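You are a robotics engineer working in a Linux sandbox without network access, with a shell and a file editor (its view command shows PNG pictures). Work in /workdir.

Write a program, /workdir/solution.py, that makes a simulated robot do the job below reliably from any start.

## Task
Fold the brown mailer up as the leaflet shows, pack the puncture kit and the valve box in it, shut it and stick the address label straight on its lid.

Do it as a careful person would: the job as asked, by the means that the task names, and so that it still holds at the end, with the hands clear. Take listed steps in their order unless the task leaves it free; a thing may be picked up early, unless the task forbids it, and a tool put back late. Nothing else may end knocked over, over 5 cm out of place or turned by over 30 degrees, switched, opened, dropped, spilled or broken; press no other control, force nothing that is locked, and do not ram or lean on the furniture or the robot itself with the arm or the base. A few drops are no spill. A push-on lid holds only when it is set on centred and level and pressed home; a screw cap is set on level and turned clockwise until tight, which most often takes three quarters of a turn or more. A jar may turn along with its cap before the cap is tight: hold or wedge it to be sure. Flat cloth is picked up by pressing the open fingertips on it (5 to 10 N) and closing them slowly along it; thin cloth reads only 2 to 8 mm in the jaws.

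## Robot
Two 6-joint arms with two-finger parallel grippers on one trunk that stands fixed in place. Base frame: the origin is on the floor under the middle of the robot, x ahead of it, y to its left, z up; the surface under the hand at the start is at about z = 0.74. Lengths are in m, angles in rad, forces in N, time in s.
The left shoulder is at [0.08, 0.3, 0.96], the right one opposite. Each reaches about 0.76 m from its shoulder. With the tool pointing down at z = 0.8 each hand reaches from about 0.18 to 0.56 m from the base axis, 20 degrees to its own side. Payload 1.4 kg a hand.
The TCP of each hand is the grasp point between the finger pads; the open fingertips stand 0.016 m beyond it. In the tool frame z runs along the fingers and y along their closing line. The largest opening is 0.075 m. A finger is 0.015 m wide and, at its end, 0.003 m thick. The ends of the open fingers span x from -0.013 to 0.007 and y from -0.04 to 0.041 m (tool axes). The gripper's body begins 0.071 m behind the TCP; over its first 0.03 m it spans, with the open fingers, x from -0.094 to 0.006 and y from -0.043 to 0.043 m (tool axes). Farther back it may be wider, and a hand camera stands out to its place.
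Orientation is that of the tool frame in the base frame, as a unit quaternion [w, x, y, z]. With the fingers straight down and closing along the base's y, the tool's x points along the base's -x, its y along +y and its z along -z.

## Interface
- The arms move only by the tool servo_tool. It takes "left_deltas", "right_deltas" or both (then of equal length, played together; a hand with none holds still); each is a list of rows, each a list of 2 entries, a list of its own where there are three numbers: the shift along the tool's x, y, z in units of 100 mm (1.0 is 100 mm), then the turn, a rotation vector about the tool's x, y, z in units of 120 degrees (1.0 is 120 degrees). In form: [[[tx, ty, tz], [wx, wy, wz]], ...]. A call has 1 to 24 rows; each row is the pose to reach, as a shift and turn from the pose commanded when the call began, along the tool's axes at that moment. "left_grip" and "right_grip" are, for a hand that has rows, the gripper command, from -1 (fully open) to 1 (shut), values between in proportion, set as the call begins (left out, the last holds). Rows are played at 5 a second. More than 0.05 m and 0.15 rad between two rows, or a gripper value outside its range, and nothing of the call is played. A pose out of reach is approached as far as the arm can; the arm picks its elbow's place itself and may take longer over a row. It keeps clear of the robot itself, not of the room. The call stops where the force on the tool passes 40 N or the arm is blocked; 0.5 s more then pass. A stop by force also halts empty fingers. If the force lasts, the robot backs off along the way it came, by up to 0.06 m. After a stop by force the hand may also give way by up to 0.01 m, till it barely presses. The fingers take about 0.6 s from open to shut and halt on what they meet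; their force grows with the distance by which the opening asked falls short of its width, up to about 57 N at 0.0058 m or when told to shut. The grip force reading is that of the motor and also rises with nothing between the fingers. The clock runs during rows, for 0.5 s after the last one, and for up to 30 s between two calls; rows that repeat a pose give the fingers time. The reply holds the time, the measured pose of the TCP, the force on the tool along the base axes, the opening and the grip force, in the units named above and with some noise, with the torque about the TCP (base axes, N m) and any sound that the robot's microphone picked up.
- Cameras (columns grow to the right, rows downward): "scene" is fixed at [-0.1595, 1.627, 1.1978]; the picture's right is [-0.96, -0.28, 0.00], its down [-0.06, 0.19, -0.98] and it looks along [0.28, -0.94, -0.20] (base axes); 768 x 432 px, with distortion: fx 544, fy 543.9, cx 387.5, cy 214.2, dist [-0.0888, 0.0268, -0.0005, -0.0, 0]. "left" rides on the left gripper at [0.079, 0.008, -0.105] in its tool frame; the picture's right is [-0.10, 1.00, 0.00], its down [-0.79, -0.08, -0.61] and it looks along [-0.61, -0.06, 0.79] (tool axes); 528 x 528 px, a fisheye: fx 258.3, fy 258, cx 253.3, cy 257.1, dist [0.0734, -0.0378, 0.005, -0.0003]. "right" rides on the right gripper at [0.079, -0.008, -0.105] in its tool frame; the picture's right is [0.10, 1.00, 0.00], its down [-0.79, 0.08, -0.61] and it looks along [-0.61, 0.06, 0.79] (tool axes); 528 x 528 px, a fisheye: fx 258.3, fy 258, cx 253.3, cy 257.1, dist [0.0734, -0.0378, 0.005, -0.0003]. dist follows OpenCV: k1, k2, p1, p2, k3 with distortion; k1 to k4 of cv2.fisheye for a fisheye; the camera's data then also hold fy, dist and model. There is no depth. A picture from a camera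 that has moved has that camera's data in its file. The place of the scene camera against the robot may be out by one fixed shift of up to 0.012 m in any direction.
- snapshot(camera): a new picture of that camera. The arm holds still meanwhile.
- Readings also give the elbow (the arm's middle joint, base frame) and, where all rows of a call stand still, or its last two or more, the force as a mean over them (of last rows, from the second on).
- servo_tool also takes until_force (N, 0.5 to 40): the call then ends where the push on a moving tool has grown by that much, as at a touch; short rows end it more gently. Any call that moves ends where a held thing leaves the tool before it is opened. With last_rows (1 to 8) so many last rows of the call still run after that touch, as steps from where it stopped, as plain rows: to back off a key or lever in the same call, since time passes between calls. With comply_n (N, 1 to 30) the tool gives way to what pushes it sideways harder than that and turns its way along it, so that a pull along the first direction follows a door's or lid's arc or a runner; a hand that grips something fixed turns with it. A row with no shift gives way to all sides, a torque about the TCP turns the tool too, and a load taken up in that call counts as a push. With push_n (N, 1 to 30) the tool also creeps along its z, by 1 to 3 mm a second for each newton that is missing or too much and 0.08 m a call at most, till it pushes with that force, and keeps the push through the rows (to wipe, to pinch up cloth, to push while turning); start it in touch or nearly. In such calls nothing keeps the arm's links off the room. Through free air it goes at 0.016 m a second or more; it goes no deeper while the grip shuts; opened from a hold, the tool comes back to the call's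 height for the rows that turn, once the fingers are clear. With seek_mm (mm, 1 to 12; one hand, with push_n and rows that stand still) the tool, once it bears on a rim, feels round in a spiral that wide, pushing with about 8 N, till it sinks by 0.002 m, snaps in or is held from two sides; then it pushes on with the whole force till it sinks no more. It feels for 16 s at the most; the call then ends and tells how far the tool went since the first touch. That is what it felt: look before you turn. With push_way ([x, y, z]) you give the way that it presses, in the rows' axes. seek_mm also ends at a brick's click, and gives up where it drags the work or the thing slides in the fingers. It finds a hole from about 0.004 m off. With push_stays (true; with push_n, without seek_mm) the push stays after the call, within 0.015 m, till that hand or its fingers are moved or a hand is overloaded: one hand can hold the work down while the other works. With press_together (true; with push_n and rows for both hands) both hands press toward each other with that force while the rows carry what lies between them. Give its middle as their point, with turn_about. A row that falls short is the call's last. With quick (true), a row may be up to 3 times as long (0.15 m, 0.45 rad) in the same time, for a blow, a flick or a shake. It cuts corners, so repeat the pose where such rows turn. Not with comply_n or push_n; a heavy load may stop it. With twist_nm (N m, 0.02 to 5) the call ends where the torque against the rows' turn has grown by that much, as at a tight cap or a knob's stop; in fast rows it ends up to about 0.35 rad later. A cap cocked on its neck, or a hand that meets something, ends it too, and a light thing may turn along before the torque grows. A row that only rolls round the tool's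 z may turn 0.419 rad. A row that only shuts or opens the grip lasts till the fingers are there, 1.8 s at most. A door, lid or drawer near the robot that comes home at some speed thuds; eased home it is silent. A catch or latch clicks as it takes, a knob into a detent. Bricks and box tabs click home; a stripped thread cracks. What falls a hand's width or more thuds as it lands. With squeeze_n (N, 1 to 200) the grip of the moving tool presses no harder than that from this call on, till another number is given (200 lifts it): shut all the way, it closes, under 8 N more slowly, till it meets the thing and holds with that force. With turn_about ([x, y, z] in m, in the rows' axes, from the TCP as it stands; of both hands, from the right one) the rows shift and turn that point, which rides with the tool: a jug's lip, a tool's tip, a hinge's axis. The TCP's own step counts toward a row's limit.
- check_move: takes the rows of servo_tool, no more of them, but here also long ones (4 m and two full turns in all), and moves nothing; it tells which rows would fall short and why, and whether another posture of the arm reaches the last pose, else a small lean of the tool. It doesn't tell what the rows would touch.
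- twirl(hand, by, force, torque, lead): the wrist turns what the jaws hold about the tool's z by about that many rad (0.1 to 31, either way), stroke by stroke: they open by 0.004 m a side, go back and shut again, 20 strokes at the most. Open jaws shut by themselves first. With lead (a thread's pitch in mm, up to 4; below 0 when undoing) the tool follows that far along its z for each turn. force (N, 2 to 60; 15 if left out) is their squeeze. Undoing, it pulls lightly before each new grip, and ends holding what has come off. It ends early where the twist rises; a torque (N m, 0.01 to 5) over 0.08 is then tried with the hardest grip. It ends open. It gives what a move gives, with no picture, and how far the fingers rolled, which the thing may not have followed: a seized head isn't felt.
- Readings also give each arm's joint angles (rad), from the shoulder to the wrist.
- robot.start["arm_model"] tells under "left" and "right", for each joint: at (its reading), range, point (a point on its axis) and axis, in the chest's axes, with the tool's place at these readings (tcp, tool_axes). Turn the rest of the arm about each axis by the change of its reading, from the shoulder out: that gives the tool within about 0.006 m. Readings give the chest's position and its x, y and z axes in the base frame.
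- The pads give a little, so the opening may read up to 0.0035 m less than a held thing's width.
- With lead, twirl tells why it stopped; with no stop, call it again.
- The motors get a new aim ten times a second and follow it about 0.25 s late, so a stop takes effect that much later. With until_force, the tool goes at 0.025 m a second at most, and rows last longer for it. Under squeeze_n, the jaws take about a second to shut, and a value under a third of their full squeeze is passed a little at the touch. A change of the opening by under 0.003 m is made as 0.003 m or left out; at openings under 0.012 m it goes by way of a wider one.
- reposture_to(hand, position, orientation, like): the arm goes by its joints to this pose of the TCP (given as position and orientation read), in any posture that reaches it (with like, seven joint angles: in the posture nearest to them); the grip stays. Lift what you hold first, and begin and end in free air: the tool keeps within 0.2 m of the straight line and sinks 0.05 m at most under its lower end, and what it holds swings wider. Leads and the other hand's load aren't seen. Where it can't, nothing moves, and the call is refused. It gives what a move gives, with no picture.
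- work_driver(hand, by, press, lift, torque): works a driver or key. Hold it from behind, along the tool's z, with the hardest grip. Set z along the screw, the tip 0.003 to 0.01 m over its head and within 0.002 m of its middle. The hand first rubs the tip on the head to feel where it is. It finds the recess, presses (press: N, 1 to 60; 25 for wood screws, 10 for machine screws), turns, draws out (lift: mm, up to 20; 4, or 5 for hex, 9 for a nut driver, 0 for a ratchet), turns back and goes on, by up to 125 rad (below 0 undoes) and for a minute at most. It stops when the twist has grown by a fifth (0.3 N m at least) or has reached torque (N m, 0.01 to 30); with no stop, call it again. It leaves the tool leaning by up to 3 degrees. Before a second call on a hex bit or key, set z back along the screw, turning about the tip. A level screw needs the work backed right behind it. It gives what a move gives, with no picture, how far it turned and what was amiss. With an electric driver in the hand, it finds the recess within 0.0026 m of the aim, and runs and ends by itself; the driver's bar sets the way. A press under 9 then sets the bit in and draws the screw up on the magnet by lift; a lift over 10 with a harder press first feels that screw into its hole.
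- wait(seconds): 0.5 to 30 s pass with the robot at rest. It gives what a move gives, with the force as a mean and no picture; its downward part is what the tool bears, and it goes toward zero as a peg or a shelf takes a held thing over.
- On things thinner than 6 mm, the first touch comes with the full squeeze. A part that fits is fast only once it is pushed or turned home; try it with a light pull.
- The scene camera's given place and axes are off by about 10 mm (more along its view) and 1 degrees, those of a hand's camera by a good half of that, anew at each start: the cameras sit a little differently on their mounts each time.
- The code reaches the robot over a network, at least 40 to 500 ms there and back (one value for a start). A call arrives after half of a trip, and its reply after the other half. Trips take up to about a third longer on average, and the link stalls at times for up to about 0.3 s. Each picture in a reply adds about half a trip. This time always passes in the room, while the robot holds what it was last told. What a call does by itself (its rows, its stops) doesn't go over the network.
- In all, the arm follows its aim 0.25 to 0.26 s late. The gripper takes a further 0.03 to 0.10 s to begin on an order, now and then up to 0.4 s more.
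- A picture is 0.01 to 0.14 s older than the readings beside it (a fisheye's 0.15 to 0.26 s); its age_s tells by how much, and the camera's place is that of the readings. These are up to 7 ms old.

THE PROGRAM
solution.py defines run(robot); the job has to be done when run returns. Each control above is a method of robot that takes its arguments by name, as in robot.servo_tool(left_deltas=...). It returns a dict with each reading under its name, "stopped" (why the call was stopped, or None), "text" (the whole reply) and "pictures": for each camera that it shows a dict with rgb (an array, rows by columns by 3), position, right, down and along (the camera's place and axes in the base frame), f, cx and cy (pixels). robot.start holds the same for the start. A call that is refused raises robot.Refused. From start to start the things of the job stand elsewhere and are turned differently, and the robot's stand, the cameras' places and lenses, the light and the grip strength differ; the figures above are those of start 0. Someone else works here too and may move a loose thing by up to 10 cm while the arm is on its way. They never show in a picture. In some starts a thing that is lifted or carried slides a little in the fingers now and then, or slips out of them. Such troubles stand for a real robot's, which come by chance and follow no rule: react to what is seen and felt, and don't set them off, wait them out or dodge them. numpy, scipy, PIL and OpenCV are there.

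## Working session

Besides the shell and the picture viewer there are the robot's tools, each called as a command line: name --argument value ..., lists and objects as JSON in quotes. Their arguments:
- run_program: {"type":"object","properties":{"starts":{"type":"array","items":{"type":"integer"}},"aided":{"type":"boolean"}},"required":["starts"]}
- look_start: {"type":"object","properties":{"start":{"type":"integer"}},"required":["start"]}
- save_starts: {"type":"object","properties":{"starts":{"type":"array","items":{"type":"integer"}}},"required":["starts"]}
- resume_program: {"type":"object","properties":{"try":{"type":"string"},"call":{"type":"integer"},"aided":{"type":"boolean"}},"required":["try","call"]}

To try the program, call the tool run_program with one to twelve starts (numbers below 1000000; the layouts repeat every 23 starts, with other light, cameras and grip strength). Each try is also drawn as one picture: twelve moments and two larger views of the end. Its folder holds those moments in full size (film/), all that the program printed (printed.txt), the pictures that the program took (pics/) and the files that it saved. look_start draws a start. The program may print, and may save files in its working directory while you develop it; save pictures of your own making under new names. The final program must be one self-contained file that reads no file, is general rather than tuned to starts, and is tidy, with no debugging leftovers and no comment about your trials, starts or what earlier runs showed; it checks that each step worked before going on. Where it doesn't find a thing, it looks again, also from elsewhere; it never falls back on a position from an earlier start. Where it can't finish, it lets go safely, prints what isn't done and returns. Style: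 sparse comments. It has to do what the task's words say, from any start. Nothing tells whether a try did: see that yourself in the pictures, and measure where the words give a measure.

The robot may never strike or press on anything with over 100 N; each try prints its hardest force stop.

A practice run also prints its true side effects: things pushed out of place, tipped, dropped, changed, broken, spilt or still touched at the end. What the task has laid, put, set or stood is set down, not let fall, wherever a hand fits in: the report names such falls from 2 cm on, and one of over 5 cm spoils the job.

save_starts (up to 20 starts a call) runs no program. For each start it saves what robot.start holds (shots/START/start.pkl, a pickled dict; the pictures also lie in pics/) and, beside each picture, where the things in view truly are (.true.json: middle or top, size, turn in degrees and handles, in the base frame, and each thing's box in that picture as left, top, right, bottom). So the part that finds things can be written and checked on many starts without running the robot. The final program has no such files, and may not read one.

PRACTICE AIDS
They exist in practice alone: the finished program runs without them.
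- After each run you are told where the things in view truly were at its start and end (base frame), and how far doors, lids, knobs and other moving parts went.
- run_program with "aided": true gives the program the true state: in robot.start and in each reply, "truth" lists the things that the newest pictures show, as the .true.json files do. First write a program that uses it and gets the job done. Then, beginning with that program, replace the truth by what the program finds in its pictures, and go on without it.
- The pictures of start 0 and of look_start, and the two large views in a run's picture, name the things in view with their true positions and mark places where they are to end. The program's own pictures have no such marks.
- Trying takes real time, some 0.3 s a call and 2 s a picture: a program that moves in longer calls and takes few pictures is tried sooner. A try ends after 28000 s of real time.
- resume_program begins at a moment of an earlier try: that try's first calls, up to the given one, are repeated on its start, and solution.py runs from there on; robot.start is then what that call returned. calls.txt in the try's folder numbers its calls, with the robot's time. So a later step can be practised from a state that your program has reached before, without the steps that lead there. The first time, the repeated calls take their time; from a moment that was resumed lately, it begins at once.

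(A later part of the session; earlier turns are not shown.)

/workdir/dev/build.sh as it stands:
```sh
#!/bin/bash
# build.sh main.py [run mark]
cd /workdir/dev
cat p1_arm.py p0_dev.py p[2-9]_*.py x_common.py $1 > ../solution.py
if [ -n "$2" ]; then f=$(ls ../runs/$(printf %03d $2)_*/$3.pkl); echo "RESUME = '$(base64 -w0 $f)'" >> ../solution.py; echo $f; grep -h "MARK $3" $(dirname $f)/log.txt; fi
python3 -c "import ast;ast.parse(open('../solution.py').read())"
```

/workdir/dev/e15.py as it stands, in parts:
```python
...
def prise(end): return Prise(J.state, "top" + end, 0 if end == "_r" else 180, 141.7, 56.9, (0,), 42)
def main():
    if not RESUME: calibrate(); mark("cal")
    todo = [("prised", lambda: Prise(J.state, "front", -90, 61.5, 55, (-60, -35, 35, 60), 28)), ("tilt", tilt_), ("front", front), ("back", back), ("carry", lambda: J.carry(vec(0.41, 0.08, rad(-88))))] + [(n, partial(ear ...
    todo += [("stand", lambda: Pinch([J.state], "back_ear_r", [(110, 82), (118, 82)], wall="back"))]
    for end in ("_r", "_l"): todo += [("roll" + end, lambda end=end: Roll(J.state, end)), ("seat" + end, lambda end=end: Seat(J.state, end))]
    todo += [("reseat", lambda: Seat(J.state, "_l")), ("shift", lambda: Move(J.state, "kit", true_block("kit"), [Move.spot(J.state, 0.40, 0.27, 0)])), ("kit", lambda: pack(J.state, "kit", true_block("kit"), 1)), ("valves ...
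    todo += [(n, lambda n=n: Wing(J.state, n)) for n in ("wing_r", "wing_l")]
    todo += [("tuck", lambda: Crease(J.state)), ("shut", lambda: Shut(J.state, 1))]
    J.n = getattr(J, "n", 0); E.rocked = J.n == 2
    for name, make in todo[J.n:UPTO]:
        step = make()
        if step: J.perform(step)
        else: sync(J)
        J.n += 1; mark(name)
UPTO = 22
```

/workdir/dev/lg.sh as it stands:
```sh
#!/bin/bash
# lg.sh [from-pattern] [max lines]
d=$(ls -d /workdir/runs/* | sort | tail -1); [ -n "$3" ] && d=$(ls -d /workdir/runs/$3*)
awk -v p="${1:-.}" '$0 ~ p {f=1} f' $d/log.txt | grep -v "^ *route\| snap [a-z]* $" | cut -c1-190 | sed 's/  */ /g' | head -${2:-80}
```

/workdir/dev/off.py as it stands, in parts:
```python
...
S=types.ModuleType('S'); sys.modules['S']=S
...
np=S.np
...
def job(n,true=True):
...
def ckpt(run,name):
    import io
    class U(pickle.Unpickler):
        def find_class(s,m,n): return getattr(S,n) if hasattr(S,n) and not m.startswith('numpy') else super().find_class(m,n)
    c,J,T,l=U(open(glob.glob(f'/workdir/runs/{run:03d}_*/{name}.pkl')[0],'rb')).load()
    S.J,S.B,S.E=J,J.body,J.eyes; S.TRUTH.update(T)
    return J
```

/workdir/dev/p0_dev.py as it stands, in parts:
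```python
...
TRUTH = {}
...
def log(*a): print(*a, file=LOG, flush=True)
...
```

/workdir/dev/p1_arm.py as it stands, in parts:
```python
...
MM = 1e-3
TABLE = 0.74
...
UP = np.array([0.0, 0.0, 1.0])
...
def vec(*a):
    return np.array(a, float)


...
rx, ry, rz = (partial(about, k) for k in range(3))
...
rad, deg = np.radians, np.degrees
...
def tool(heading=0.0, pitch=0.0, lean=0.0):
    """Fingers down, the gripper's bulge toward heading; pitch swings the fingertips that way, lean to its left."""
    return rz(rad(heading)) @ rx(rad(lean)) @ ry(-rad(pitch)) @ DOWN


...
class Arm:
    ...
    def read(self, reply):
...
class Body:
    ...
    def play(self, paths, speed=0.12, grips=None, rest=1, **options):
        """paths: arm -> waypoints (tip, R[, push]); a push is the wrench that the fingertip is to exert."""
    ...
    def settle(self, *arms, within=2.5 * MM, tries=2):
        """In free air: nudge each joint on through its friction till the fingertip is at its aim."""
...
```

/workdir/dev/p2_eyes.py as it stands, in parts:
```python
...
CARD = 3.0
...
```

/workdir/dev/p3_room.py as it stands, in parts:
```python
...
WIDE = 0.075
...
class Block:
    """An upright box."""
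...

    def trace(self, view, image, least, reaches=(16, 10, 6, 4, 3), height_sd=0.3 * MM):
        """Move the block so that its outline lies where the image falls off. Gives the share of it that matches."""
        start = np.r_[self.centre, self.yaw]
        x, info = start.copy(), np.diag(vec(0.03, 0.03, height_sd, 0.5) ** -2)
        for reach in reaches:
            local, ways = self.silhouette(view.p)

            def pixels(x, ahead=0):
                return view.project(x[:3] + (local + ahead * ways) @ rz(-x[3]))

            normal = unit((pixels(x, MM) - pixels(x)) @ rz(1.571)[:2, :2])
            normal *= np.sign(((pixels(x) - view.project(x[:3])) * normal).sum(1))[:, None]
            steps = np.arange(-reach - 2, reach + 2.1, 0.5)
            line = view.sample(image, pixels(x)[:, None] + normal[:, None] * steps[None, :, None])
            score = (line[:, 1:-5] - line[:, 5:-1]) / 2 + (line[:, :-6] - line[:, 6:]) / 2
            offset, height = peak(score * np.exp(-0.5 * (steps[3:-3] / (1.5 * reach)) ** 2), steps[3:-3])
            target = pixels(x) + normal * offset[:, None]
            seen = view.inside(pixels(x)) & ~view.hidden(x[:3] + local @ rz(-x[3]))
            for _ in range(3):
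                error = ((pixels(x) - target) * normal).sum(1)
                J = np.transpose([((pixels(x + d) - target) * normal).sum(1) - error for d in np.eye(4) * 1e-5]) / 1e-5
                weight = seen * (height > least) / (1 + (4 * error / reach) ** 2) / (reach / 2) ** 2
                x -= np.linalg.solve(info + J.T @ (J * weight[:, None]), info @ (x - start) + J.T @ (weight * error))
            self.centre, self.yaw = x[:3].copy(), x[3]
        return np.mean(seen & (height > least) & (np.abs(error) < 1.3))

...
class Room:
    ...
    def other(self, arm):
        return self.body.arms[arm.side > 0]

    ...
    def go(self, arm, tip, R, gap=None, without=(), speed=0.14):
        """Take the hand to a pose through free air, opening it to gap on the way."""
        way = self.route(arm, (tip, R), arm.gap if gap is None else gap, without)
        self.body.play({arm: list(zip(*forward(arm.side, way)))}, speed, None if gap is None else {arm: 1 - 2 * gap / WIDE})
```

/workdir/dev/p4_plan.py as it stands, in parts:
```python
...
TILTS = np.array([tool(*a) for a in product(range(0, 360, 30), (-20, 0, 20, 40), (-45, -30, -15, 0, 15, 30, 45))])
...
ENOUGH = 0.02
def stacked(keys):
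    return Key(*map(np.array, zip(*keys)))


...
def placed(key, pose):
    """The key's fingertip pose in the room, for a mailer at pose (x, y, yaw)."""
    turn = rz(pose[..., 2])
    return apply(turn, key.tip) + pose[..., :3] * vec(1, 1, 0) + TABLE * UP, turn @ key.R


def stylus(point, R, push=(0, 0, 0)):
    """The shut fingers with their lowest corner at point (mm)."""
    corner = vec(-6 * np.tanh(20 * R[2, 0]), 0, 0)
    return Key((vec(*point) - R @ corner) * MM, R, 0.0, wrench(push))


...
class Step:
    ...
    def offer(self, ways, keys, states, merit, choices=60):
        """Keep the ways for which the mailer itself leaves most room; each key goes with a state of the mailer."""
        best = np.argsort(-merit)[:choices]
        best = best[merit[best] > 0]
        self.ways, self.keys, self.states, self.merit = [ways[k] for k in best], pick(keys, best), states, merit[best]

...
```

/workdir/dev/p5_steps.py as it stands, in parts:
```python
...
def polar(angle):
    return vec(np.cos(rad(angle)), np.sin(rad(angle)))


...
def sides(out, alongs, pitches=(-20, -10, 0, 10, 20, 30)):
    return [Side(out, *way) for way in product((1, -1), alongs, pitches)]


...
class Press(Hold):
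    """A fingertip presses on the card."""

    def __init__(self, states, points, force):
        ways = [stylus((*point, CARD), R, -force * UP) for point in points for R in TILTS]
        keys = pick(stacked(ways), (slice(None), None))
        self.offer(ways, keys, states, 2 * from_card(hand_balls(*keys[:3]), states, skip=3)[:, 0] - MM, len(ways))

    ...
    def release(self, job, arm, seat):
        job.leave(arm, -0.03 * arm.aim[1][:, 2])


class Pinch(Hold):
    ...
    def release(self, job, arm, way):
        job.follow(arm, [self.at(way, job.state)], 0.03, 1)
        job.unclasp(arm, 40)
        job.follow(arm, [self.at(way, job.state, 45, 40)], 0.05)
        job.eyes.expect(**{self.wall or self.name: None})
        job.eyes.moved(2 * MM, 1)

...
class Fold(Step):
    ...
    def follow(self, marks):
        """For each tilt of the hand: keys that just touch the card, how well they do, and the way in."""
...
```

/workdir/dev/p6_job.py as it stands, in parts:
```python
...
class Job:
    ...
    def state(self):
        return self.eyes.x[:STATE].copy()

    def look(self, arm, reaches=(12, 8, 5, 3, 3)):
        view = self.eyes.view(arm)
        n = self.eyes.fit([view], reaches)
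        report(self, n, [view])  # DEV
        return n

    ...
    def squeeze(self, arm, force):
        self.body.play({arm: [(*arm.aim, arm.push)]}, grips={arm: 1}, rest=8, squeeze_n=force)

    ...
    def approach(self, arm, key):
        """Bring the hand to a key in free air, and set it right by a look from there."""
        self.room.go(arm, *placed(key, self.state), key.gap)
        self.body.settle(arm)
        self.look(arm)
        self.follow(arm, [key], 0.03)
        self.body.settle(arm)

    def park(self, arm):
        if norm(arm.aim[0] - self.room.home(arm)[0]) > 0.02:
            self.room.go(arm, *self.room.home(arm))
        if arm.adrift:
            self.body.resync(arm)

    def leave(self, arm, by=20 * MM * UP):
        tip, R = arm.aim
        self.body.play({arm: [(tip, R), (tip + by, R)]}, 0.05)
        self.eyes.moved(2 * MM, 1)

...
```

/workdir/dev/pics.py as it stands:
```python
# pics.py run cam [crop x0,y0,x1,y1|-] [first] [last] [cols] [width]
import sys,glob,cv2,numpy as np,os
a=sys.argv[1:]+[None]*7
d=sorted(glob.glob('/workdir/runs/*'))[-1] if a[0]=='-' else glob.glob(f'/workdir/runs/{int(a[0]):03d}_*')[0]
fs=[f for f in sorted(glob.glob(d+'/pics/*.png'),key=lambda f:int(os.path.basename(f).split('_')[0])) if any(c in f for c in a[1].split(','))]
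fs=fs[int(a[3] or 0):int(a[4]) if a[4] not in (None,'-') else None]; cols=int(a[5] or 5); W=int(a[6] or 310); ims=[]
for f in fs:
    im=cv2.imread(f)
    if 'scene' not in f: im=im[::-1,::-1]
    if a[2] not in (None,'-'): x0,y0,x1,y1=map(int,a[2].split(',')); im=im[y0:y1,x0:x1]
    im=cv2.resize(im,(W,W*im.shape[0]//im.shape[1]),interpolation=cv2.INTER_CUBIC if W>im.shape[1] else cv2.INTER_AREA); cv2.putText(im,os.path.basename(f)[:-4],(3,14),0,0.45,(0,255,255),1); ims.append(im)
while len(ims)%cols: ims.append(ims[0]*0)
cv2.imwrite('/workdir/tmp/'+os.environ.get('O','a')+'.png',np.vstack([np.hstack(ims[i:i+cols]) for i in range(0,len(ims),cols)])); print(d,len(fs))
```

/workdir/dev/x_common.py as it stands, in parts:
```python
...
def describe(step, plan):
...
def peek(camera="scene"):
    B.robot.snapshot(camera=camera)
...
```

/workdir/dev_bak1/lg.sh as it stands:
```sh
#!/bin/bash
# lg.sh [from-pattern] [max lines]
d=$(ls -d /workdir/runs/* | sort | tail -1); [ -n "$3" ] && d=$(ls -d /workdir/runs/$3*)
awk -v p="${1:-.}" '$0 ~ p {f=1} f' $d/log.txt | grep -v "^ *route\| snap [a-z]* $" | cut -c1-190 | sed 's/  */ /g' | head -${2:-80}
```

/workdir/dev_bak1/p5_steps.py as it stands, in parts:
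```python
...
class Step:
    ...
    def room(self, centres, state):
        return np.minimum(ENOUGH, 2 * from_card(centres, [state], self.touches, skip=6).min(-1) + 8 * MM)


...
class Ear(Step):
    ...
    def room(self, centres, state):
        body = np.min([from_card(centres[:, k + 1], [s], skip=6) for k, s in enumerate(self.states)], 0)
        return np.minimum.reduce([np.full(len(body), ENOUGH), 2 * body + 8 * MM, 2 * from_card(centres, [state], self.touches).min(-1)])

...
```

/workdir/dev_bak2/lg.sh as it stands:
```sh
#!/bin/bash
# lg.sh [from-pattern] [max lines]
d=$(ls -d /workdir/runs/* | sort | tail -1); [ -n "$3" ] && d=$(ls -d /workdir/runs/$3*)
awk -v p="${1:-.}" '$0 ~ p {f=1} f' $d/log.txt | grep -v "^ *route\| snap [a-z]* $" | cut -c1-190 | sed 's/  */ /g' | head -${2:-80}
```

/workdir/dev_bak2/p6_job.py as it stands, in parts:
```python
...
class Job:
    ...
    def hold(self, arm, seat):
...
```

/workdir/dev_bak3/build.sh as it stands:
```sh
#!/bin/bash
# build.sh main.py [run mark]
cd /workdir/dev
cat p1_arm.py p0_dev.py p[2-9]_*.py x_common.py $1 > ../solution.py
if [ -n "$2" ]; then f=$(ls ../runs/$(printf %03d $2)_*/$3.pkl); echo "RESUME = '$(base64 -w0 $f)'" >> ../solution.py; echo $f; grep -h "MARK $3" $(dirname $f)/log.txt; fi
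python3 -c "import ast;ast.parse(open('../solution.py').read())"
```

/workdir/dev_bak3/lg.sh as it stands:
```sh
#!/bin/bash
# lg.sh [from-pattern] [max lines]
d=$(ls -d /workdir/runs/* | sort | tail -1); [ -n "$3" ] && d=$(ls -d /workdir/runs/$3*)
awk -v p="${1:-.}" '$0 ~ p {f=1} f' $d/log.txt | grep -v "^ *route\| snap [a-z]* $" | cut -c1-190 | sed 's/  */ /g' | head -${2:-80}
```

View /workdir/tmp/a.png

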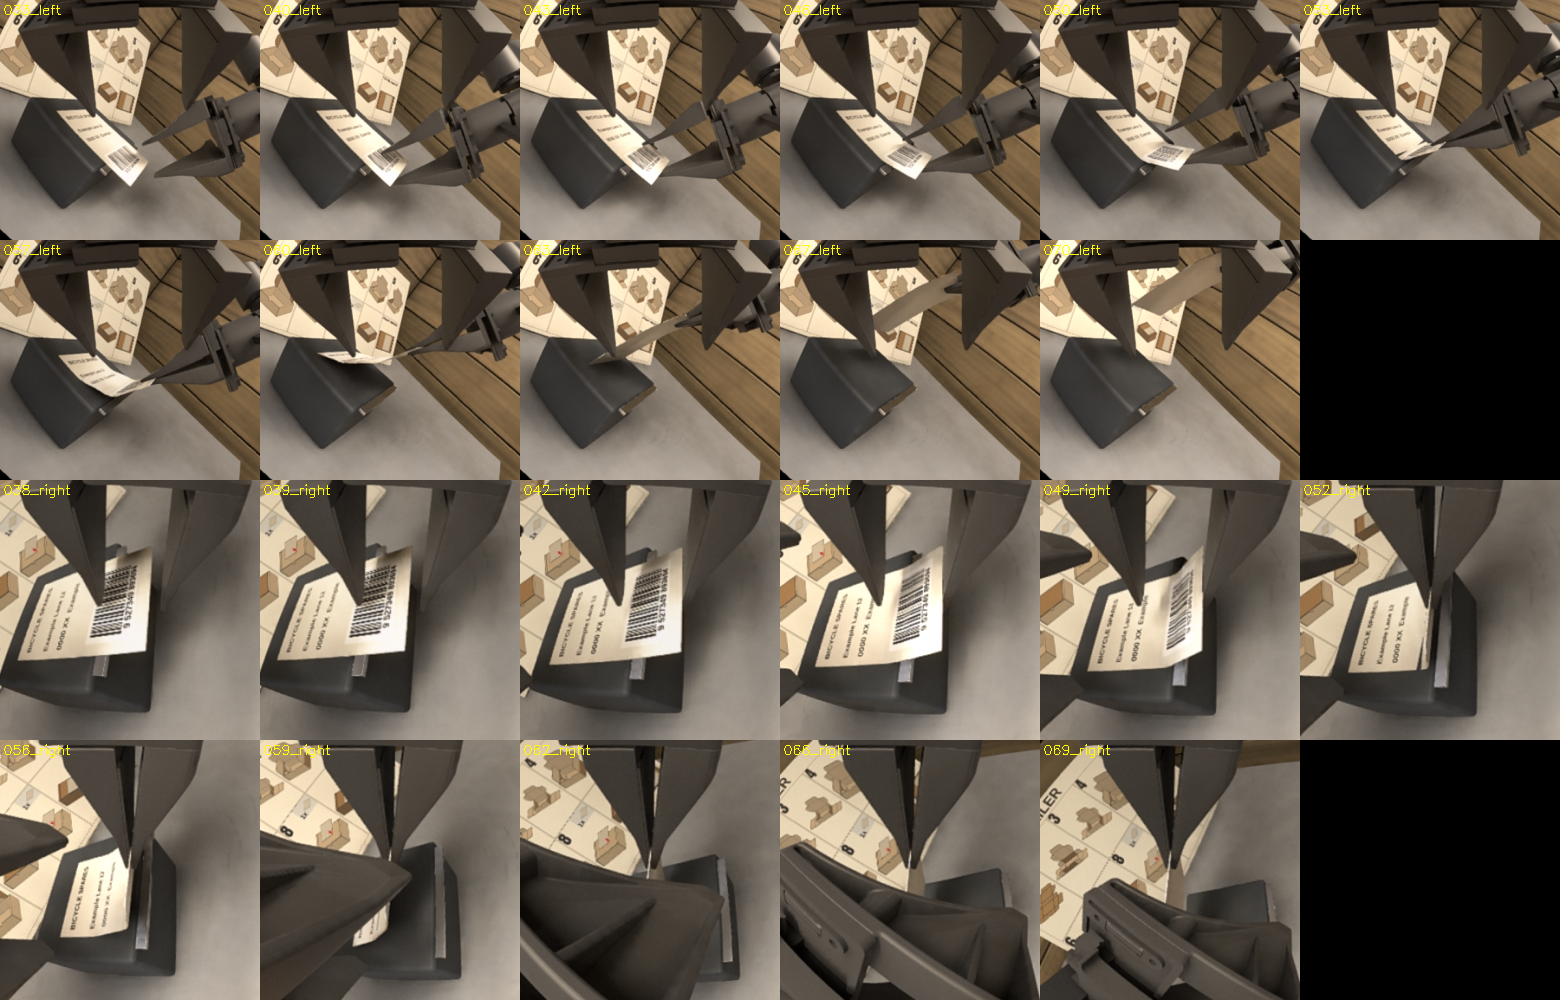

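```bash
cd /workdir/dev; python3 - <<'E'
s=open('p5_steps.py').read()
s=s.replace('''        ways = [stylus((*point, CARD), R, -force * UP) for point in points for R in TILTS]''','''        ways = [stylus((*point, height), R, -force * UP) for point in points for R in TILTS]''')
s=s.replace('''    def __init__(self, states, points, force):
        ways = [stylus''','''    def __init__(self, states, points, force, height=CARD):
        ways = [stylus''')
s+='''

TOP = 58


class Dab(Step):
    """Both fingertips press on the shut lid, at one place after another."""
    name = "dab"

    def __init__(self, state, points, force, gap):
        self.points, self.force, self.gap = points, force, gap
        ways = [tool(heading, pitch) for heading, pitch in product((90, -90), (-15, 0, 15, 30))]
        keys = stacked([stacked([self.at(R, points[0], 25), self.at(R, points[-1], 0, force)]) for R in ways])
        self.offer(ways, keys, [state] * 2, ENOUGH - 0.01 * (1 + keys.R[:, 0, 2, 2]))

    def at(self, R, point, lift, force=0):
        return stylus((*point, TOP + lift), R, -force * UP)._replace(gap=self.gap * MM)

    def do(self, job, arm, way, seat):
        job.approach(arm, self.at(way, self.points[0], 25))
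        for point in self.points:
            job.follow(arm, [self.at(way, point, lift, force) for lift, force in ((9, 0), (0, 0), (0, self.force))], 0.03, rest=3)
            job.follow(arm, [self.at(way, point, lift) for lift in (0, 9)], 0.04)
            peek()  # DEV
        job.leave(arm)


class Label(Step):
    """The label's free end is lifted on one finger and pinched; it is peeled off and laid down from its far end."""
    name, ACROSS, FAR, FREE = "label", 18, -58.5, 96

    def __init__(self, state, label):
        self.label, self.state = label, state
        ways = list(product(sides(-90, (0,), (-30, -20, -10, 0, 10, 20, 30)), (22, 30), (35, 45)))
        keys = stacked([stacked([self.at_feeder(way, 55, 63, 36), self.at_feeder(way, 0, 190), self.at_lid(way, 55), self.at_lid(way, 8)]) for way in ways])
        self.offer(ways, keys, [state] * 4, ENOUGH + 1e-4 * np.array([lean + laying - 75 - abs(side.pitch) for side, lean, laying in ways]))
        self.hold = Press([state], [(self.ACROSS + x, y) for x in (-20, 0) for y in (5, 20)], 10, TOP)

    def at_feeder(self, way, u, z, gap=0):
        key, turn = way[0].key(u, z, way[1], gap), rz(self.label.yaw - self.state[2])
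        origin = rz(-self.state[2]) @ (self.label.centre - vec(*self.state[:2], TABLE)) - 0.075 * UP
        return key._replace(tip=origin + turn @ key.tip, R=turn @ key.R)

    def at_lid(self, way, slope, lift=0, back=0, gap=0):
        """The hand with the label's far end on the lid and its chord at this slope."""
        bend = rad(90 - way[2] - slope)
        u, z = vec(self.FAR + back, TOP + lift) + self.FREE * (1 - 0.09 * bend ** 2) * polar(slope)
        key = way[0].key(u, z, way[2], gap)
        return key._replace(tip=key.tip + vec(self.ACROSS * MM, 0, 0))

    def best(self, room, pose):
        feeder = room.blocks.pop("feeder")
        plan = super().best(room, pose)
        room.blocks["feeder"] = feeder
        return plan

    def see(self, job, arm):
        view = job.eyes.view(arm)
        share = self.label.trace(view, np.log(view.light + 30), 0.2, height_sd=4 * MM)
        log("  label", share, self.label.centre * 1e3, deg(self.label.yaw))  # DEV

    def take(self, job, arm, way):
        self.state = job.state
        job.room.go(arm, *placed(self.at_feeder(way, 68, 110, 36), self.state), 36 * MM)
        self.see(job, arm)
        job.follow(arm, [self.at_feeder(way, 66, 85, 36)], 0.03)
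        job.body.settle(arm)
        self.see(job, arm)
        job.follow(arm, [self.at_feeder(way, 63, 66, 36), self.at_feeder(way, 55, 63, 36)], 0.02)
        job.body.settle(arm, within=MM)
        job.follow(arm, [self.at_feeder(way, 50, 70, 36), self.at_feeder(way, 44, 84, 36)], 0.02)
        job.squeeze(arm, 10)
        job.follow(arm, [self.at_feeder(way, u, z) for u, z in ((28, 105), (15, 135), (0, 165), (0, 190))], 0.04, 1)
        peek(); log(TRUTH["address label"])  # DEV

    def lay(self, job, arm, way):
        slope = 90 - way[2] + 8
        job.follow(arm, [self.at_lid(way, slope, 40)], 0.08, 1)
        job.body.settle(arm)
        job.look(arm)
        job.follow(arm, [self.at_lid(way, slope, 8)], 0.03, 1)
        job.body.settle(arm, within=MM)
        peek(); peek("left"); log(TRUTH["address label"])  # DEV
        for a in (slope, 45, 35, 25, 15, 8):
            job.follow(arm, [self.at_lid(way, a)], 0.03, 1)
            peek(); peek("left"); log(TRUTH["address label"])  # DEV

    def let_go(self, job, arm, way):
        job.body.play({arm: [(*placed(self.at_lid(way, 8, gap=16), job.state),)]}, 0.02, {arm: 1 - 2 * 0.016 / WIDE}, rest=3, squeeze_n=200)
        for back in (8, 16, 24, 34, 50):
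            job.follow(arm, [self.at_lid(way, 8, 0, back, 16)], 0.02)
            peek(); peek(arm.name); log(TRUTH["address label"])  # DEV
'''
open('p5_steps.py','w').write(s)
s=open('e15.py').read()
s=s.replace('''    J.n = getattr(J, "n", 0)''','''    todo += [("press", lambda: Dab(J.state, [(0, -45)], 10, 70)), ("peel", peel), ("lay", lay), ("letgo", letgo), ("dab", lambda: Dab(J.state, [(18, y) for y in (48, 29, 10, -10, -29, -48)], 8, 44))]
    J.n = getattr(J, "n", 0)''')
s=s.replace('''def main():''','''def peel():
    t = TRUTH["address label"]; turn, shift = J.offset
    J.step = Label(J.state, Block(*((rz(turn) @ vec(*t["centre"]))[:2] + shift), rad(t["yaw"]) + turn, (0.076, 0.114, 0), 0.815))
    J.plan = p = J.step.best(J.room, J.state); log("PLAN label", p.score, p.arm.name, vars(p.way[0]), p.way[1:], describe(J.step, p._replace(way=None)))
    J.park(J.room.other(p.arm)); J.step.take(J, p.arm, p.way)
def lay():
    p = J.plan; J.room.go(J.room.other(p.arm), *placed(p.seat._replace(tip=p.seat.tip + vec(-0.09, 0, 0.05)), J.state), 0.075); J.step.lay(J, p.arm, p.way)
def letgo():
    p = J.plan; h = J.room.other(p.arm); J.step.hold.take(J, h, p.seat); J.step.let_go(J, p.arm, p.way); J.park(p.arm); J.step.hold.release(J, h, p.seat)
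def main():''').replace("UPTO = 22","UPTO = 27")
open('e15.py','w').write(s)
E
./build.sh e15.py 56 shut; cat > /workdir/tmp/t1.py <<'E'
exec(open('/workdir/dev/off.py').read())
J=ckpt(56,'shut'); print(J.n)
t = S.TRUTH["address label"]
st=S.Label(J.state, S.Block(*t["centre"][:2], np.radians(t["yaw"]), (0.076, 0.114, 0), 0.815)); p=st.best(J.room,J.state); print(p.score,p.arm.name,vars(p.way[0]),p.way[1:],S.describe(st,p._replace(way=None)))
st=S.Dab(J.state, [(0, -45)], 10, 70); p=st.best(J.room,J.state); print(p.score,p.arm.name,S.describe(st,p))
E
python3 /workdir/tmp/t1.py
```

```text
../runs/056_start13/shut.pkl
MARK shut 534
22
0.01485133408895201 right {'turn': array([[ 0.,  1.,  0.],
       [-1.,  0.,  0.],
       [ 0.,  0.,  1.]]), 'flip': -1, 'along': 0, 'pitch': 10} (22, 45)  seat [ 2. 24. 60.] (30, 20, -30)
0.025281654042584055 left (90, 0, 0) seat 
```

```bash
cd /workdir/dev; sed -i 's/reaches=(16, 10, 6, 4, 3), height_sd/reaches=(26, 16, 10, 6, 4, 3), height_sd/' p3_room.py; ./build.sh e15.py 56 shut
```

```text
../runs/056_start13/shut.pkl
MARK shut 534
```

resume_program --try "runs/056_start13" --call 534 --aided true

```text
start 13: the program ran to its end; ended at 1211 s after 103 calls; force stops 0; side effects: none; picture: runs/059_start13/film.png
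truly, at the start (base frame, m): brown mailer middle [0.39, -0.017, 0.741], turned -42.0 degrees; puncture kit middle [0.247, 0.293, 0.748], turned 168.0 degrees; brown mailer inside top [0.393, -0.014, 0.743], turned -42.0 degrees; valve box middle [0.396, 0.38, 0.748], turned 95.0 degrees; address label middle [0.316, -0.325, 0.815], turned -114.0 degrees; brown mailer front wall middle [0.331, -0.083, 0.741], turned to 0.0 degrees (shut 90.0, open 0.0); brown mailer right front ear middle [0.412, -0.154, 0.741], turned to -0.0 degrees (shut 90.0, open 0.0); brown mailer left front ear middle [0.252, -0.012, 0.741], turned to -0.0 degrees (shut 90.0, open 0.0); brown mailer left back ear middle [0.368, 0.12, 0.741], turned to 0.0 degrees (shut 90.0, open 0.0); brown mailer left lid wing middle [0.44, 0.177, 0.741], turned to 0.0 degrees (shut 90.0, open 0.0); brown mailer left inner wall middle [0.261, 0.097, 0.741], turned to 0.0 degrees (shut 90.0, open 0.0); brown mailer right outer wall middle [0.473, -0.091, 0.741], turned to 0.0 degrees (shut 90.0, open 0.0); brown mailer left wall top middle [0.284, 0.077, 0.741], turned to 0.0 degrees (shut 90.0, open 0.0); brown mailer left outer wall middle [0.307, 0.057, 0.741], turned to 0.0 degrees (shut 90.0, open 0.0); brown mailer right wall top middle [0.496, -0.111, 0.741], turned to 0.0 degrees (shut 90.0, open 0.0); label feeder middle [0.34, -0.335, 0.777], turned -114.0 degrees
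truly, at the end (base frame, m): brown mailer inside top [0.38, 0.072, 0.743], turned -94.0 degrees; address label middle [0.377, 0.052, 0.796], turned -94.0 degrees; brown mailer lid middle [0.377, 0.073, 0.794], turned to 91.3 degrees (shut 90.0, open 0.0); brown mailer front wall middle [0.315, 0.077, 0.769], turned to 89.5 degrees (shut 90.0, open 0.0); brown mailer tuck flap middle [0.318, 0.077, 0.768], turned to 88.3 degrees (shut 90.0, open 0.0); brown mailer right wall top middle [0.371, -0.007, 0.796], turned to 92.7 degrees (shut 90.0, open 0.0); brown mailer right front ear middle [0.337, -0.005, 0.768], turned to 89.5 degrees (shut 90.0, open 0.0); brown mailer right lid wing middle [0.372, 0.003, 0.774], turned to 96.8 degrees (shut 90.0, open 0.0); brown mailer right inner wall middle [0.371, -0.003, 0.769], turned to 86.5 degrees (shut 90.0, open 0.0); brown mailer right outer wall middle [0.371, -0.011, 0.769], turned to 89.5 degrees (shut 90.0, open 0.0); brown mailer left wall top middle [0.382, 0.153, 0.797], turned to 84.3 degrees (shut 90.0, open 0.0); brown mailer left lid wing middle [0.381, 0.14, 0.774], turned to 102.7 degrees (shut 90.0, open 0.0); brown mailer left front ear middle [0.347, 0.155, 0.768], turned to 89.5 degrees (shut 90.0, open 0.0); brown mailer left inner wall middle [0.381, 0.149, 0.77], turned to 94.9 degrees (shut 90.0, open 0.0); brown mailer left outer wall middle [0.382, 0.156, 0.769], turned to 89.5 degrees (shut 90.0, open 0.0); brown mailer back wall middle [0.437, 0.069, 0.769], turned to 91.0 degrees (shut 90.0, open 0.0)
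truly, parts that move: brown mailer front wall turns from 90 (shut) to 0 (open) degrees: 0 at the start, 0 to 89.5 on the way, 89.5 at the end; brown mailer right front ear turns from 90 (shut) to 0 (open) degrees: -0 at the start, -0 to 89.5 on the way, 89.5 at the end; brown mailer left front ear turns from 90 (shut) to 0 (open) degrees: -0 at the start, -0 to 89.5 on the way, 89.5 at the end; brown mailer left back ear turns from 90 (shut) to 0 (open) degrees: 0 at the start, 0 to 0 on the way, 0 at the end; brown mailer left lid wing turns from 90 (shut) to 0 (open) degrees: 0 at the start, 0 to 108.2 on the way, 102.7 at the end; brown mailer left inner wall turns from 90 (shut) to 0 (open) degrees: 0 at the start, 0 to 94.9 on the way, 94.9 at the end; brown mailer right outer wall turns from 90 (shut) to 0 (open) degrees: 0 at the start, 0 to 89.5 on the way, 89.5 at the end; brown mailer left wall top turns from 90 (shut) to 0 (open) degrees: 0 at the start, 0 to 84.3 on the way, 84.3 at the end
mark press 543
mark peel 558
mark lay 587
mark letgo 613
mark dab 637
```

```bash
cd /workdir/dev; ./lg.sh . 150 | sed -E "s/ (kit|box)=\([^)]*\)//g; s/'name': 'address label', //; s/'size': [^]]*\], //" | cut -c1-150
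```

```text
PLAN dab 25.3 left (90, 0, 0) seat 
535 l [ 30.7 -36.7 112.8] e [30.7 8.3 29.8] F [ 2. 5. -0.] g 69.9/0 w[ -5.1 -31.6 -48.5] mailer=(377, 72, 741, -94, 0) lid=82
536 l [ 0.4 -46.4 84.8] e [ 0.4 -1.4 1.8] F [ 2. 2. -0.] g 69.9/0 
 fit 27 off [11.5 3.1] 6.7 {'lid': (79, 82)}
538 l [ 0.8 -46.4 84.4] e [ 0.8 -1.4 1.4] F [ 2. 1. -0.] g 69.9/0 
539 l [ 1.8 -47.1 56.7] e [ 1.8 -2.1 -1.3] F [-0. 0. 9.] g 69.9/0 lid=91 tuck=88
540 l [ -0.1 -47.6 67.5] e [-0.1 -2.6 0.5] F [-0. -1. -1.] g 69.9/0 
542 l [ -1.2 -47.9 87.5] e [-1.2 -2.9 0.5] F [ 0. 0. -1.] g 69.9/0 
 SYNC {'front': 89, 'back': 89, 'lid': 91, 'tuck': 88, 'front_ear_r': 89, 'back_ear_r': 89, 'outer_r': 89, 'top_r': 93, 'inner_r': 88, 'wing_r': 97, '
MARK press 543
PLAN label 0.021353680593843648 right {'turn': array([[ 0., 1., 0.],
 [-1., 0., 0.],
 [ 0., 0., 1.]]), 'flip': -1, 'along': 0, 'pitch': -10} (22, 45) seat [ 3. 21. 62.] (0, 40, -15)
544 l [-263.1 -111.3 232.7] e [-1.3 -0.8 2.7] F [-0. 1. 0.] g 69.9/0 
545 r [389.5 -87. 118.3] e [ 1.3 -3.2 0.6] F [-1. 1. -0.] g 35.5/0 
 label 0.7553191489361702 [ 311.3 -324.8 817.4] -113.04374398118847
547 r [389.7 -91.1 93.6] e [ 1. -4.3 -1.6] F [-0. 0. 1.] g 35.5/0 
548 r [389.6 -89.1 94.8] e [ 0.9 -2.3 -0.4] F [ 0. -1. -1.] g 35.5/0 
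549 r [390.1 -87.3 95.4] e [ 1.5 -0.5 0.2] F [-1. -1. -1.] g 35.5/0 
 label 0.7553191489361702 [ 310.6 -325.4 817.3] -113.06126335063983
551 r [392.6 -74.9 74.6] e [-0.5 2.3 1.6] F [ 1. -2. 0.] g 35.5/0 
552 r [394.1 -78.4 71.4] e [ 1. -1.2 -1.7] F [-0. 0. 0.] g 35.5/0 
553 r [393.4 -77.2 73.3] e [ 0.3 -0.1 0.2] F [ 1. -0. -1.] g 35.5/0 
554 r [395.6 -65.3 95.6] e [-1.3 1.5 1.5] F [-1. -0. -1.] g 35.5/0 label=(320, -326, 827, -114, 0)
555 r [395.2 -64.3 96.6] e [-1.7 2.6 2.5] F [-0. -0. 1.] g 0.4/11 label=(327, -329, 833, -114, 0)
556 r [407.1 -41.4 195.3] e [ 0.7 -0.2 2. ] F [-0. -1. -2.] g 0.4/11 label=(324, -332, 896, -114, 73)
{'centre': [0.324, -0.332, 0.896], 'yaw': -114.0, 'tilt': 73, 'foot_top_z': [0.842, 0.951]}
 SYNC {'front': 89, 'back': 89, 'lid': 91, 'tuck': 88, 'front_ear_r': 89, 'back_ear_r': 89, 'outer_r': 89, 'top_r': 93, 'inner_r': 88, 'wing_r': 97, '
MARK peel 558
559 l [-86.8 20.7 114.6] e [ 0.6 -0.3 2.9] F [-1. -3. -0.] g 75.1/0 label=(324, -332, 897, -114, 73)
560 r [208. -19. 183.4] e [184.1 -19.1 8.1] F [ 2. -1. -1.] g 0.4/11 w[-11.7 2. -9.6] label=(363, -132, 886, -104, 64)
561 r [ 22.7 2.2 174.3] e [-1.2 2.1 -1. ] F [ 4. -0. 0.] g 0.4/11 label=(399, 52, 877, -94, 56)
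562 r [ 22.9 1.1 173.5] e [-1.1 1. -1.8] F [ 1. 0. -1.] g 0.4/12 label=(398, 52, 875, -95, 55)
 fit 214 off [-8. 1.1] 1.2 {}
564 r [ 25.2 0.1 142.3] e [ 1.3 0. -1. ] F [-1. -0. 0.] g 0.4/11 label=(397, 50, 845, -95, 55)
565 r [ 24.4 -0.4 142.4] e [ 0.5 -0.5 -0.9] F [ 3. -1. -0.] g 0.4/11 label=(398, 49, 845, -95, 55)
566 r [ 23.7 0.8 143.7] e [-0.2 0.7 0.4] F [ 4. -1. -1.] g 0.4/11 label=(398, 51, 847, -95, 55)
{'centre': [0.398, 0.051, 0.847], 'yaw': -95.0, 'tilt': 55, 'foot_top_z': [0.801, 0.892]}
569 r [ 24.3 0.9 136.5] e [0.4 0.8 1.3] F [ 1. -0. 0.] g 0.4/11 label=(401, 50, 840, -95, 52)
{'centre': [0.401, 0.05, 0.84], 'yaw': -95.0, 'tilt': 52, 'foot_top_z': [0.796, 0.885]}
572 r [ 25.3 -9.4 125.4] e [ 1.3 0.7 -1.2] F [-1. -0. 1.] g 0.4/11 label=(397, 49, 834, -95, 43)
{'centre': [0.397, 0.049, 0.834], 'yaw': -95.0, 'tilt': 43, 'foot_top_z': [0.795, 0.874]}
575 r [ 24.3 -20.7 114.8] e [ 0.4 -0. 1.1] F [-0. 0. 1.] g 0.4/11 label=(390, 50, 830, -95, 34)
{'centre': [0.39, 0.05, 0.83], 'yaw': -95.0, 'tilt': 34, 'foot_top_z': [0.797, 0.863]}
578 r [ 22.9 -27.7 100.8] e [-1. 0.6 1.9] F [1. 1. 0.] g 0.4/12 label=(386, 51, 823, -95, 24)
{'centre': [0.386, 0.051, 0.823], 'yaw': -95.0, 'tilt': 24, 'foot_top_z': [0.798, 0.849]}
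581 r [ 24. -32.3 84.7] e [0.1 0.3 1.7] F [-0. 0. 2.] g 0.4/12 label=(383, 50, 815, -95, 11)
{'centre': [0.383, 0.05, 0.815], 'yaw': -95.0, 'tilt': 11, 'foot_top_z': [0.797, 0.833]}
584 r [ 23.8 -33.5 74.8] e [-0.1 0.3 3.2] F [-0. -0. 2.] g 0.4/12 label=(382, 51, 809, -95, 3)
586 snap left mailer=(377, 72, 742, -94, 0)
{'centre': [0.382, 0.051, 0.809], 'yaw': -95.0, 'tilt': 3, 'foot_top_z': [0.795, 0.822]}
587 snap scene mailer=(377, 72, 741, -94, 0) label=(383, 51, 809, -95, 2)
 SYNC {'front': 89, 'back': 89, 'lid': 92, 'tuck': 88, 'front_ear_r': 89, 'back_ear_r': 89, 'outer_r': 89, 'top_r': 94, 'inner_r': 88, 'wing_r': 97, '
MARK lay 587
588 l [ 1.5 18.3 73.2] e [-1.1 -2.7 1.5] F [-0. 1. 1.] g 0.0/45 mailer=(377, 73, 741, -94, 0) label=(383, 51, 809, -94, 2)
589 l [ 3.9 22.2 72.7] e [1.3 1.2 1. ] F [-1. -0. 0.] g 0.0/45 
 fit 154 off [-9.7 1. ] 1.7 {'lid': (89, 91)}
591 l [ 2.6 18.9 69.9] e [-0. -2.1 -1.8] F [ 1. 2. -0.] g 0.0/44 
592 l [ 3.6 23. 73.6] e [1. 2. 1.8] F [ 0. 2. -1.] g 0.0/44 label=(383, 52, 809, -94, 2)
593 l [ 2.9 19.4 72.4] e [ 0.3 -1.6 0.6] F [ 1. 3. -0.] g 0.0/44 
594 l [ 6.1 18.8 63.5] e [ 3.5 -2.2 1.8] F [-0. 2. 10.] g 0.0/45 w[-0.8 -1.4 0.5] label=(383, 52, 808, -94, 2)
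595 r [ 25.4 -27.7 74.6] e [ 1.5 0.4 -2.6] F [-2. 1. -2.] g 16.3/0 mailer=(376, 73, 741, -94, 0) label=(380, 52, 806, -94, 2)
596 r [ 24.8 -34.8 75.8] e [ 0.9 1.3 -1.4] F [-2. 2. -0.] g 16.3/0 label=(379, 52, 805, -94, 2)
{'centre': [0.379, 0.052, 0.805], 'yaw': -94.0, 'tilt': 2, 'foot_top_z': [0.795, 0.814]}
599 r [ 24.9 -43.7 76.6] e [ 1. 0.4 -0.6] F [-1. 1. -0.] g 16.3/0 label=(378, 52, 802, -94, 2)
{'centre': [0.378, 0.052, 0.802], 'yaw': -94.0, 'tilt': 2, 'foot_top_z': [0.795, 0.809]}
602 r [ 25.2 -50.1 76.1] e [ 1.3 2. -1.1] F [-3. 1. -0.] g 16.3/0 label=(377, 52, 797, -94, 2)
{'centre': [0.377, 0.052, 0.797], 'yaw': -94.0, 'tilt': 2, 'foot_top_z': [0.795, 0.798]}
605 r [ 25.2 -60.4 75.9] e [ 1.3 1.7 -1.4] F [-2. 2. -1.] g 16.3/0 
{'centre': [0.377, 0.052, 0.797], 'yaw': -94.0, 'tilt': 2, 'foot_top_z': [0.795, 0.798]}
608 r [ 24.2 -77.4 76.2] e [ 0.3 0.7 -1.1] F [-2. 1. -2.] g 16.3/0 
{'centre': [0.377, 0.052, 0.797], 'yaw': -94.0, 'tilt': 2, 'foot_top_z': [0.795, 0.798]}
611 r [420.5 -80.6 233.5] e [ 3. -0. 3.5] F [-1. 1. 1.] g 16.3/0 
612 l [-14. 26.2 86. ] e [ 2.6 -0.7 2.1] F [ 1. -1. -1.] g 0.0/45 
 SYNC {'front': 89, 'back': 89, 'lid': 91, 'tuck': 88, 'front_ear_r': 89, 'back_ear_r': 89, 'outer_r': 89, 'top_r': 94, 'inner_r': 88, 'wing_r': 97, '
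MARK letgo 613
PLAN dab 24.1 left (90, 0, 0) seat 
614 l [18.8 48.2 86.2] e [0.8 0.2 3.2] F [-2. -4. 0.] g 44.0/0 
615 l [18.6 46.8 82. ] e [ 0.6 -1.2 -1. ] F [-2. -3. 0.] g 44.0/0 
 fit 143 off [-8.7 2.3] 1.4 {}
617 l [18. 47.4 81.7] e [ 0. -0.6 -1.3] F [1. 1. 0.] g 44.0/0 
618 l [18.5 46.6 58.8] e [ 0.5 -1.4 0.8] F [-1. -2. 10.] g 44.0/0 
619 l [17.3 47.1 66.4] e [-0.7 -0.9 -0.6] F [ 0. 0. -1.] g 44.0/0 
621 l [18.7 27.5 57.6] e [ 0.7 -1.5 -0.4] F [-1. 2. 10.] g 44.0/0 
622 l [17.5 27.3 64.8] e [-0.5 -1.7 -2.2] F [-1. -0. -1.] g 44.0/0 
624 l [19.2 9.1 57.2] e [ 1.2 -0.9 -0.8] F [-1. 1. 10.] g 44.0/0 
625 l [16.6 6.4 61.7] e [-1.4 -3.6 -5.3] F [-1. 0. -0.] g 44.0/0 
627 l [ 17. -11.1 56.9] e [-1. -1.1 -1.1] F [-0. 1. 11.] g 44.0/0 
628 l [ 15.9 -11.5 65.1] e [-2.1 -1.5 -1.9] F [ 0. 1. -1.] g 44.0/0 
630 l [ 17.5 -31.1 56.7] e [-0.5 -2.1 -1.3] F [-1. -1. 7.] g 44.0/0 
631 l [ 16.8 -31. 64.2] e [-1.2 -2. -2.8] F [ 0. 1. -1.] g 44.0/0 label=(377, 52, 796, -94, 2)
633 l [ 16.5 -48.6 55.7] e [-1.5 -0.6 -2.3] F [1. 0. 8.] g 44.0/0 
634 l [ 14.7 -51.5 65.1] e [-3.3 -3.5 -1.9] F [-0. -1. -2.] g 44.0/0 
636 l [ 16.7 -48.9 85.5] e [-1.3 -0.9 -1.5] F [ 0. 0. -1.] g 44.0/0 
 SYNC {'front': 89, 'back': 89, 'lid': 92, 'tuck': 88, 'front_ear_r': 89, 'back_ear_r': 89, 'outer_r': 89, 'top_r': 93, 'inner_r': 88, 'wing_r': 97, '
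MARK dab 637
```

```bash
cd /workdir/dev; rm -rf ../dev_bak4; cp -r ../dev ../dev_bak4; python3 pics.py 59 left,right 60,90,470,500 0 - 6 260
```

```text
/workdir/runs/059_start13 18
```

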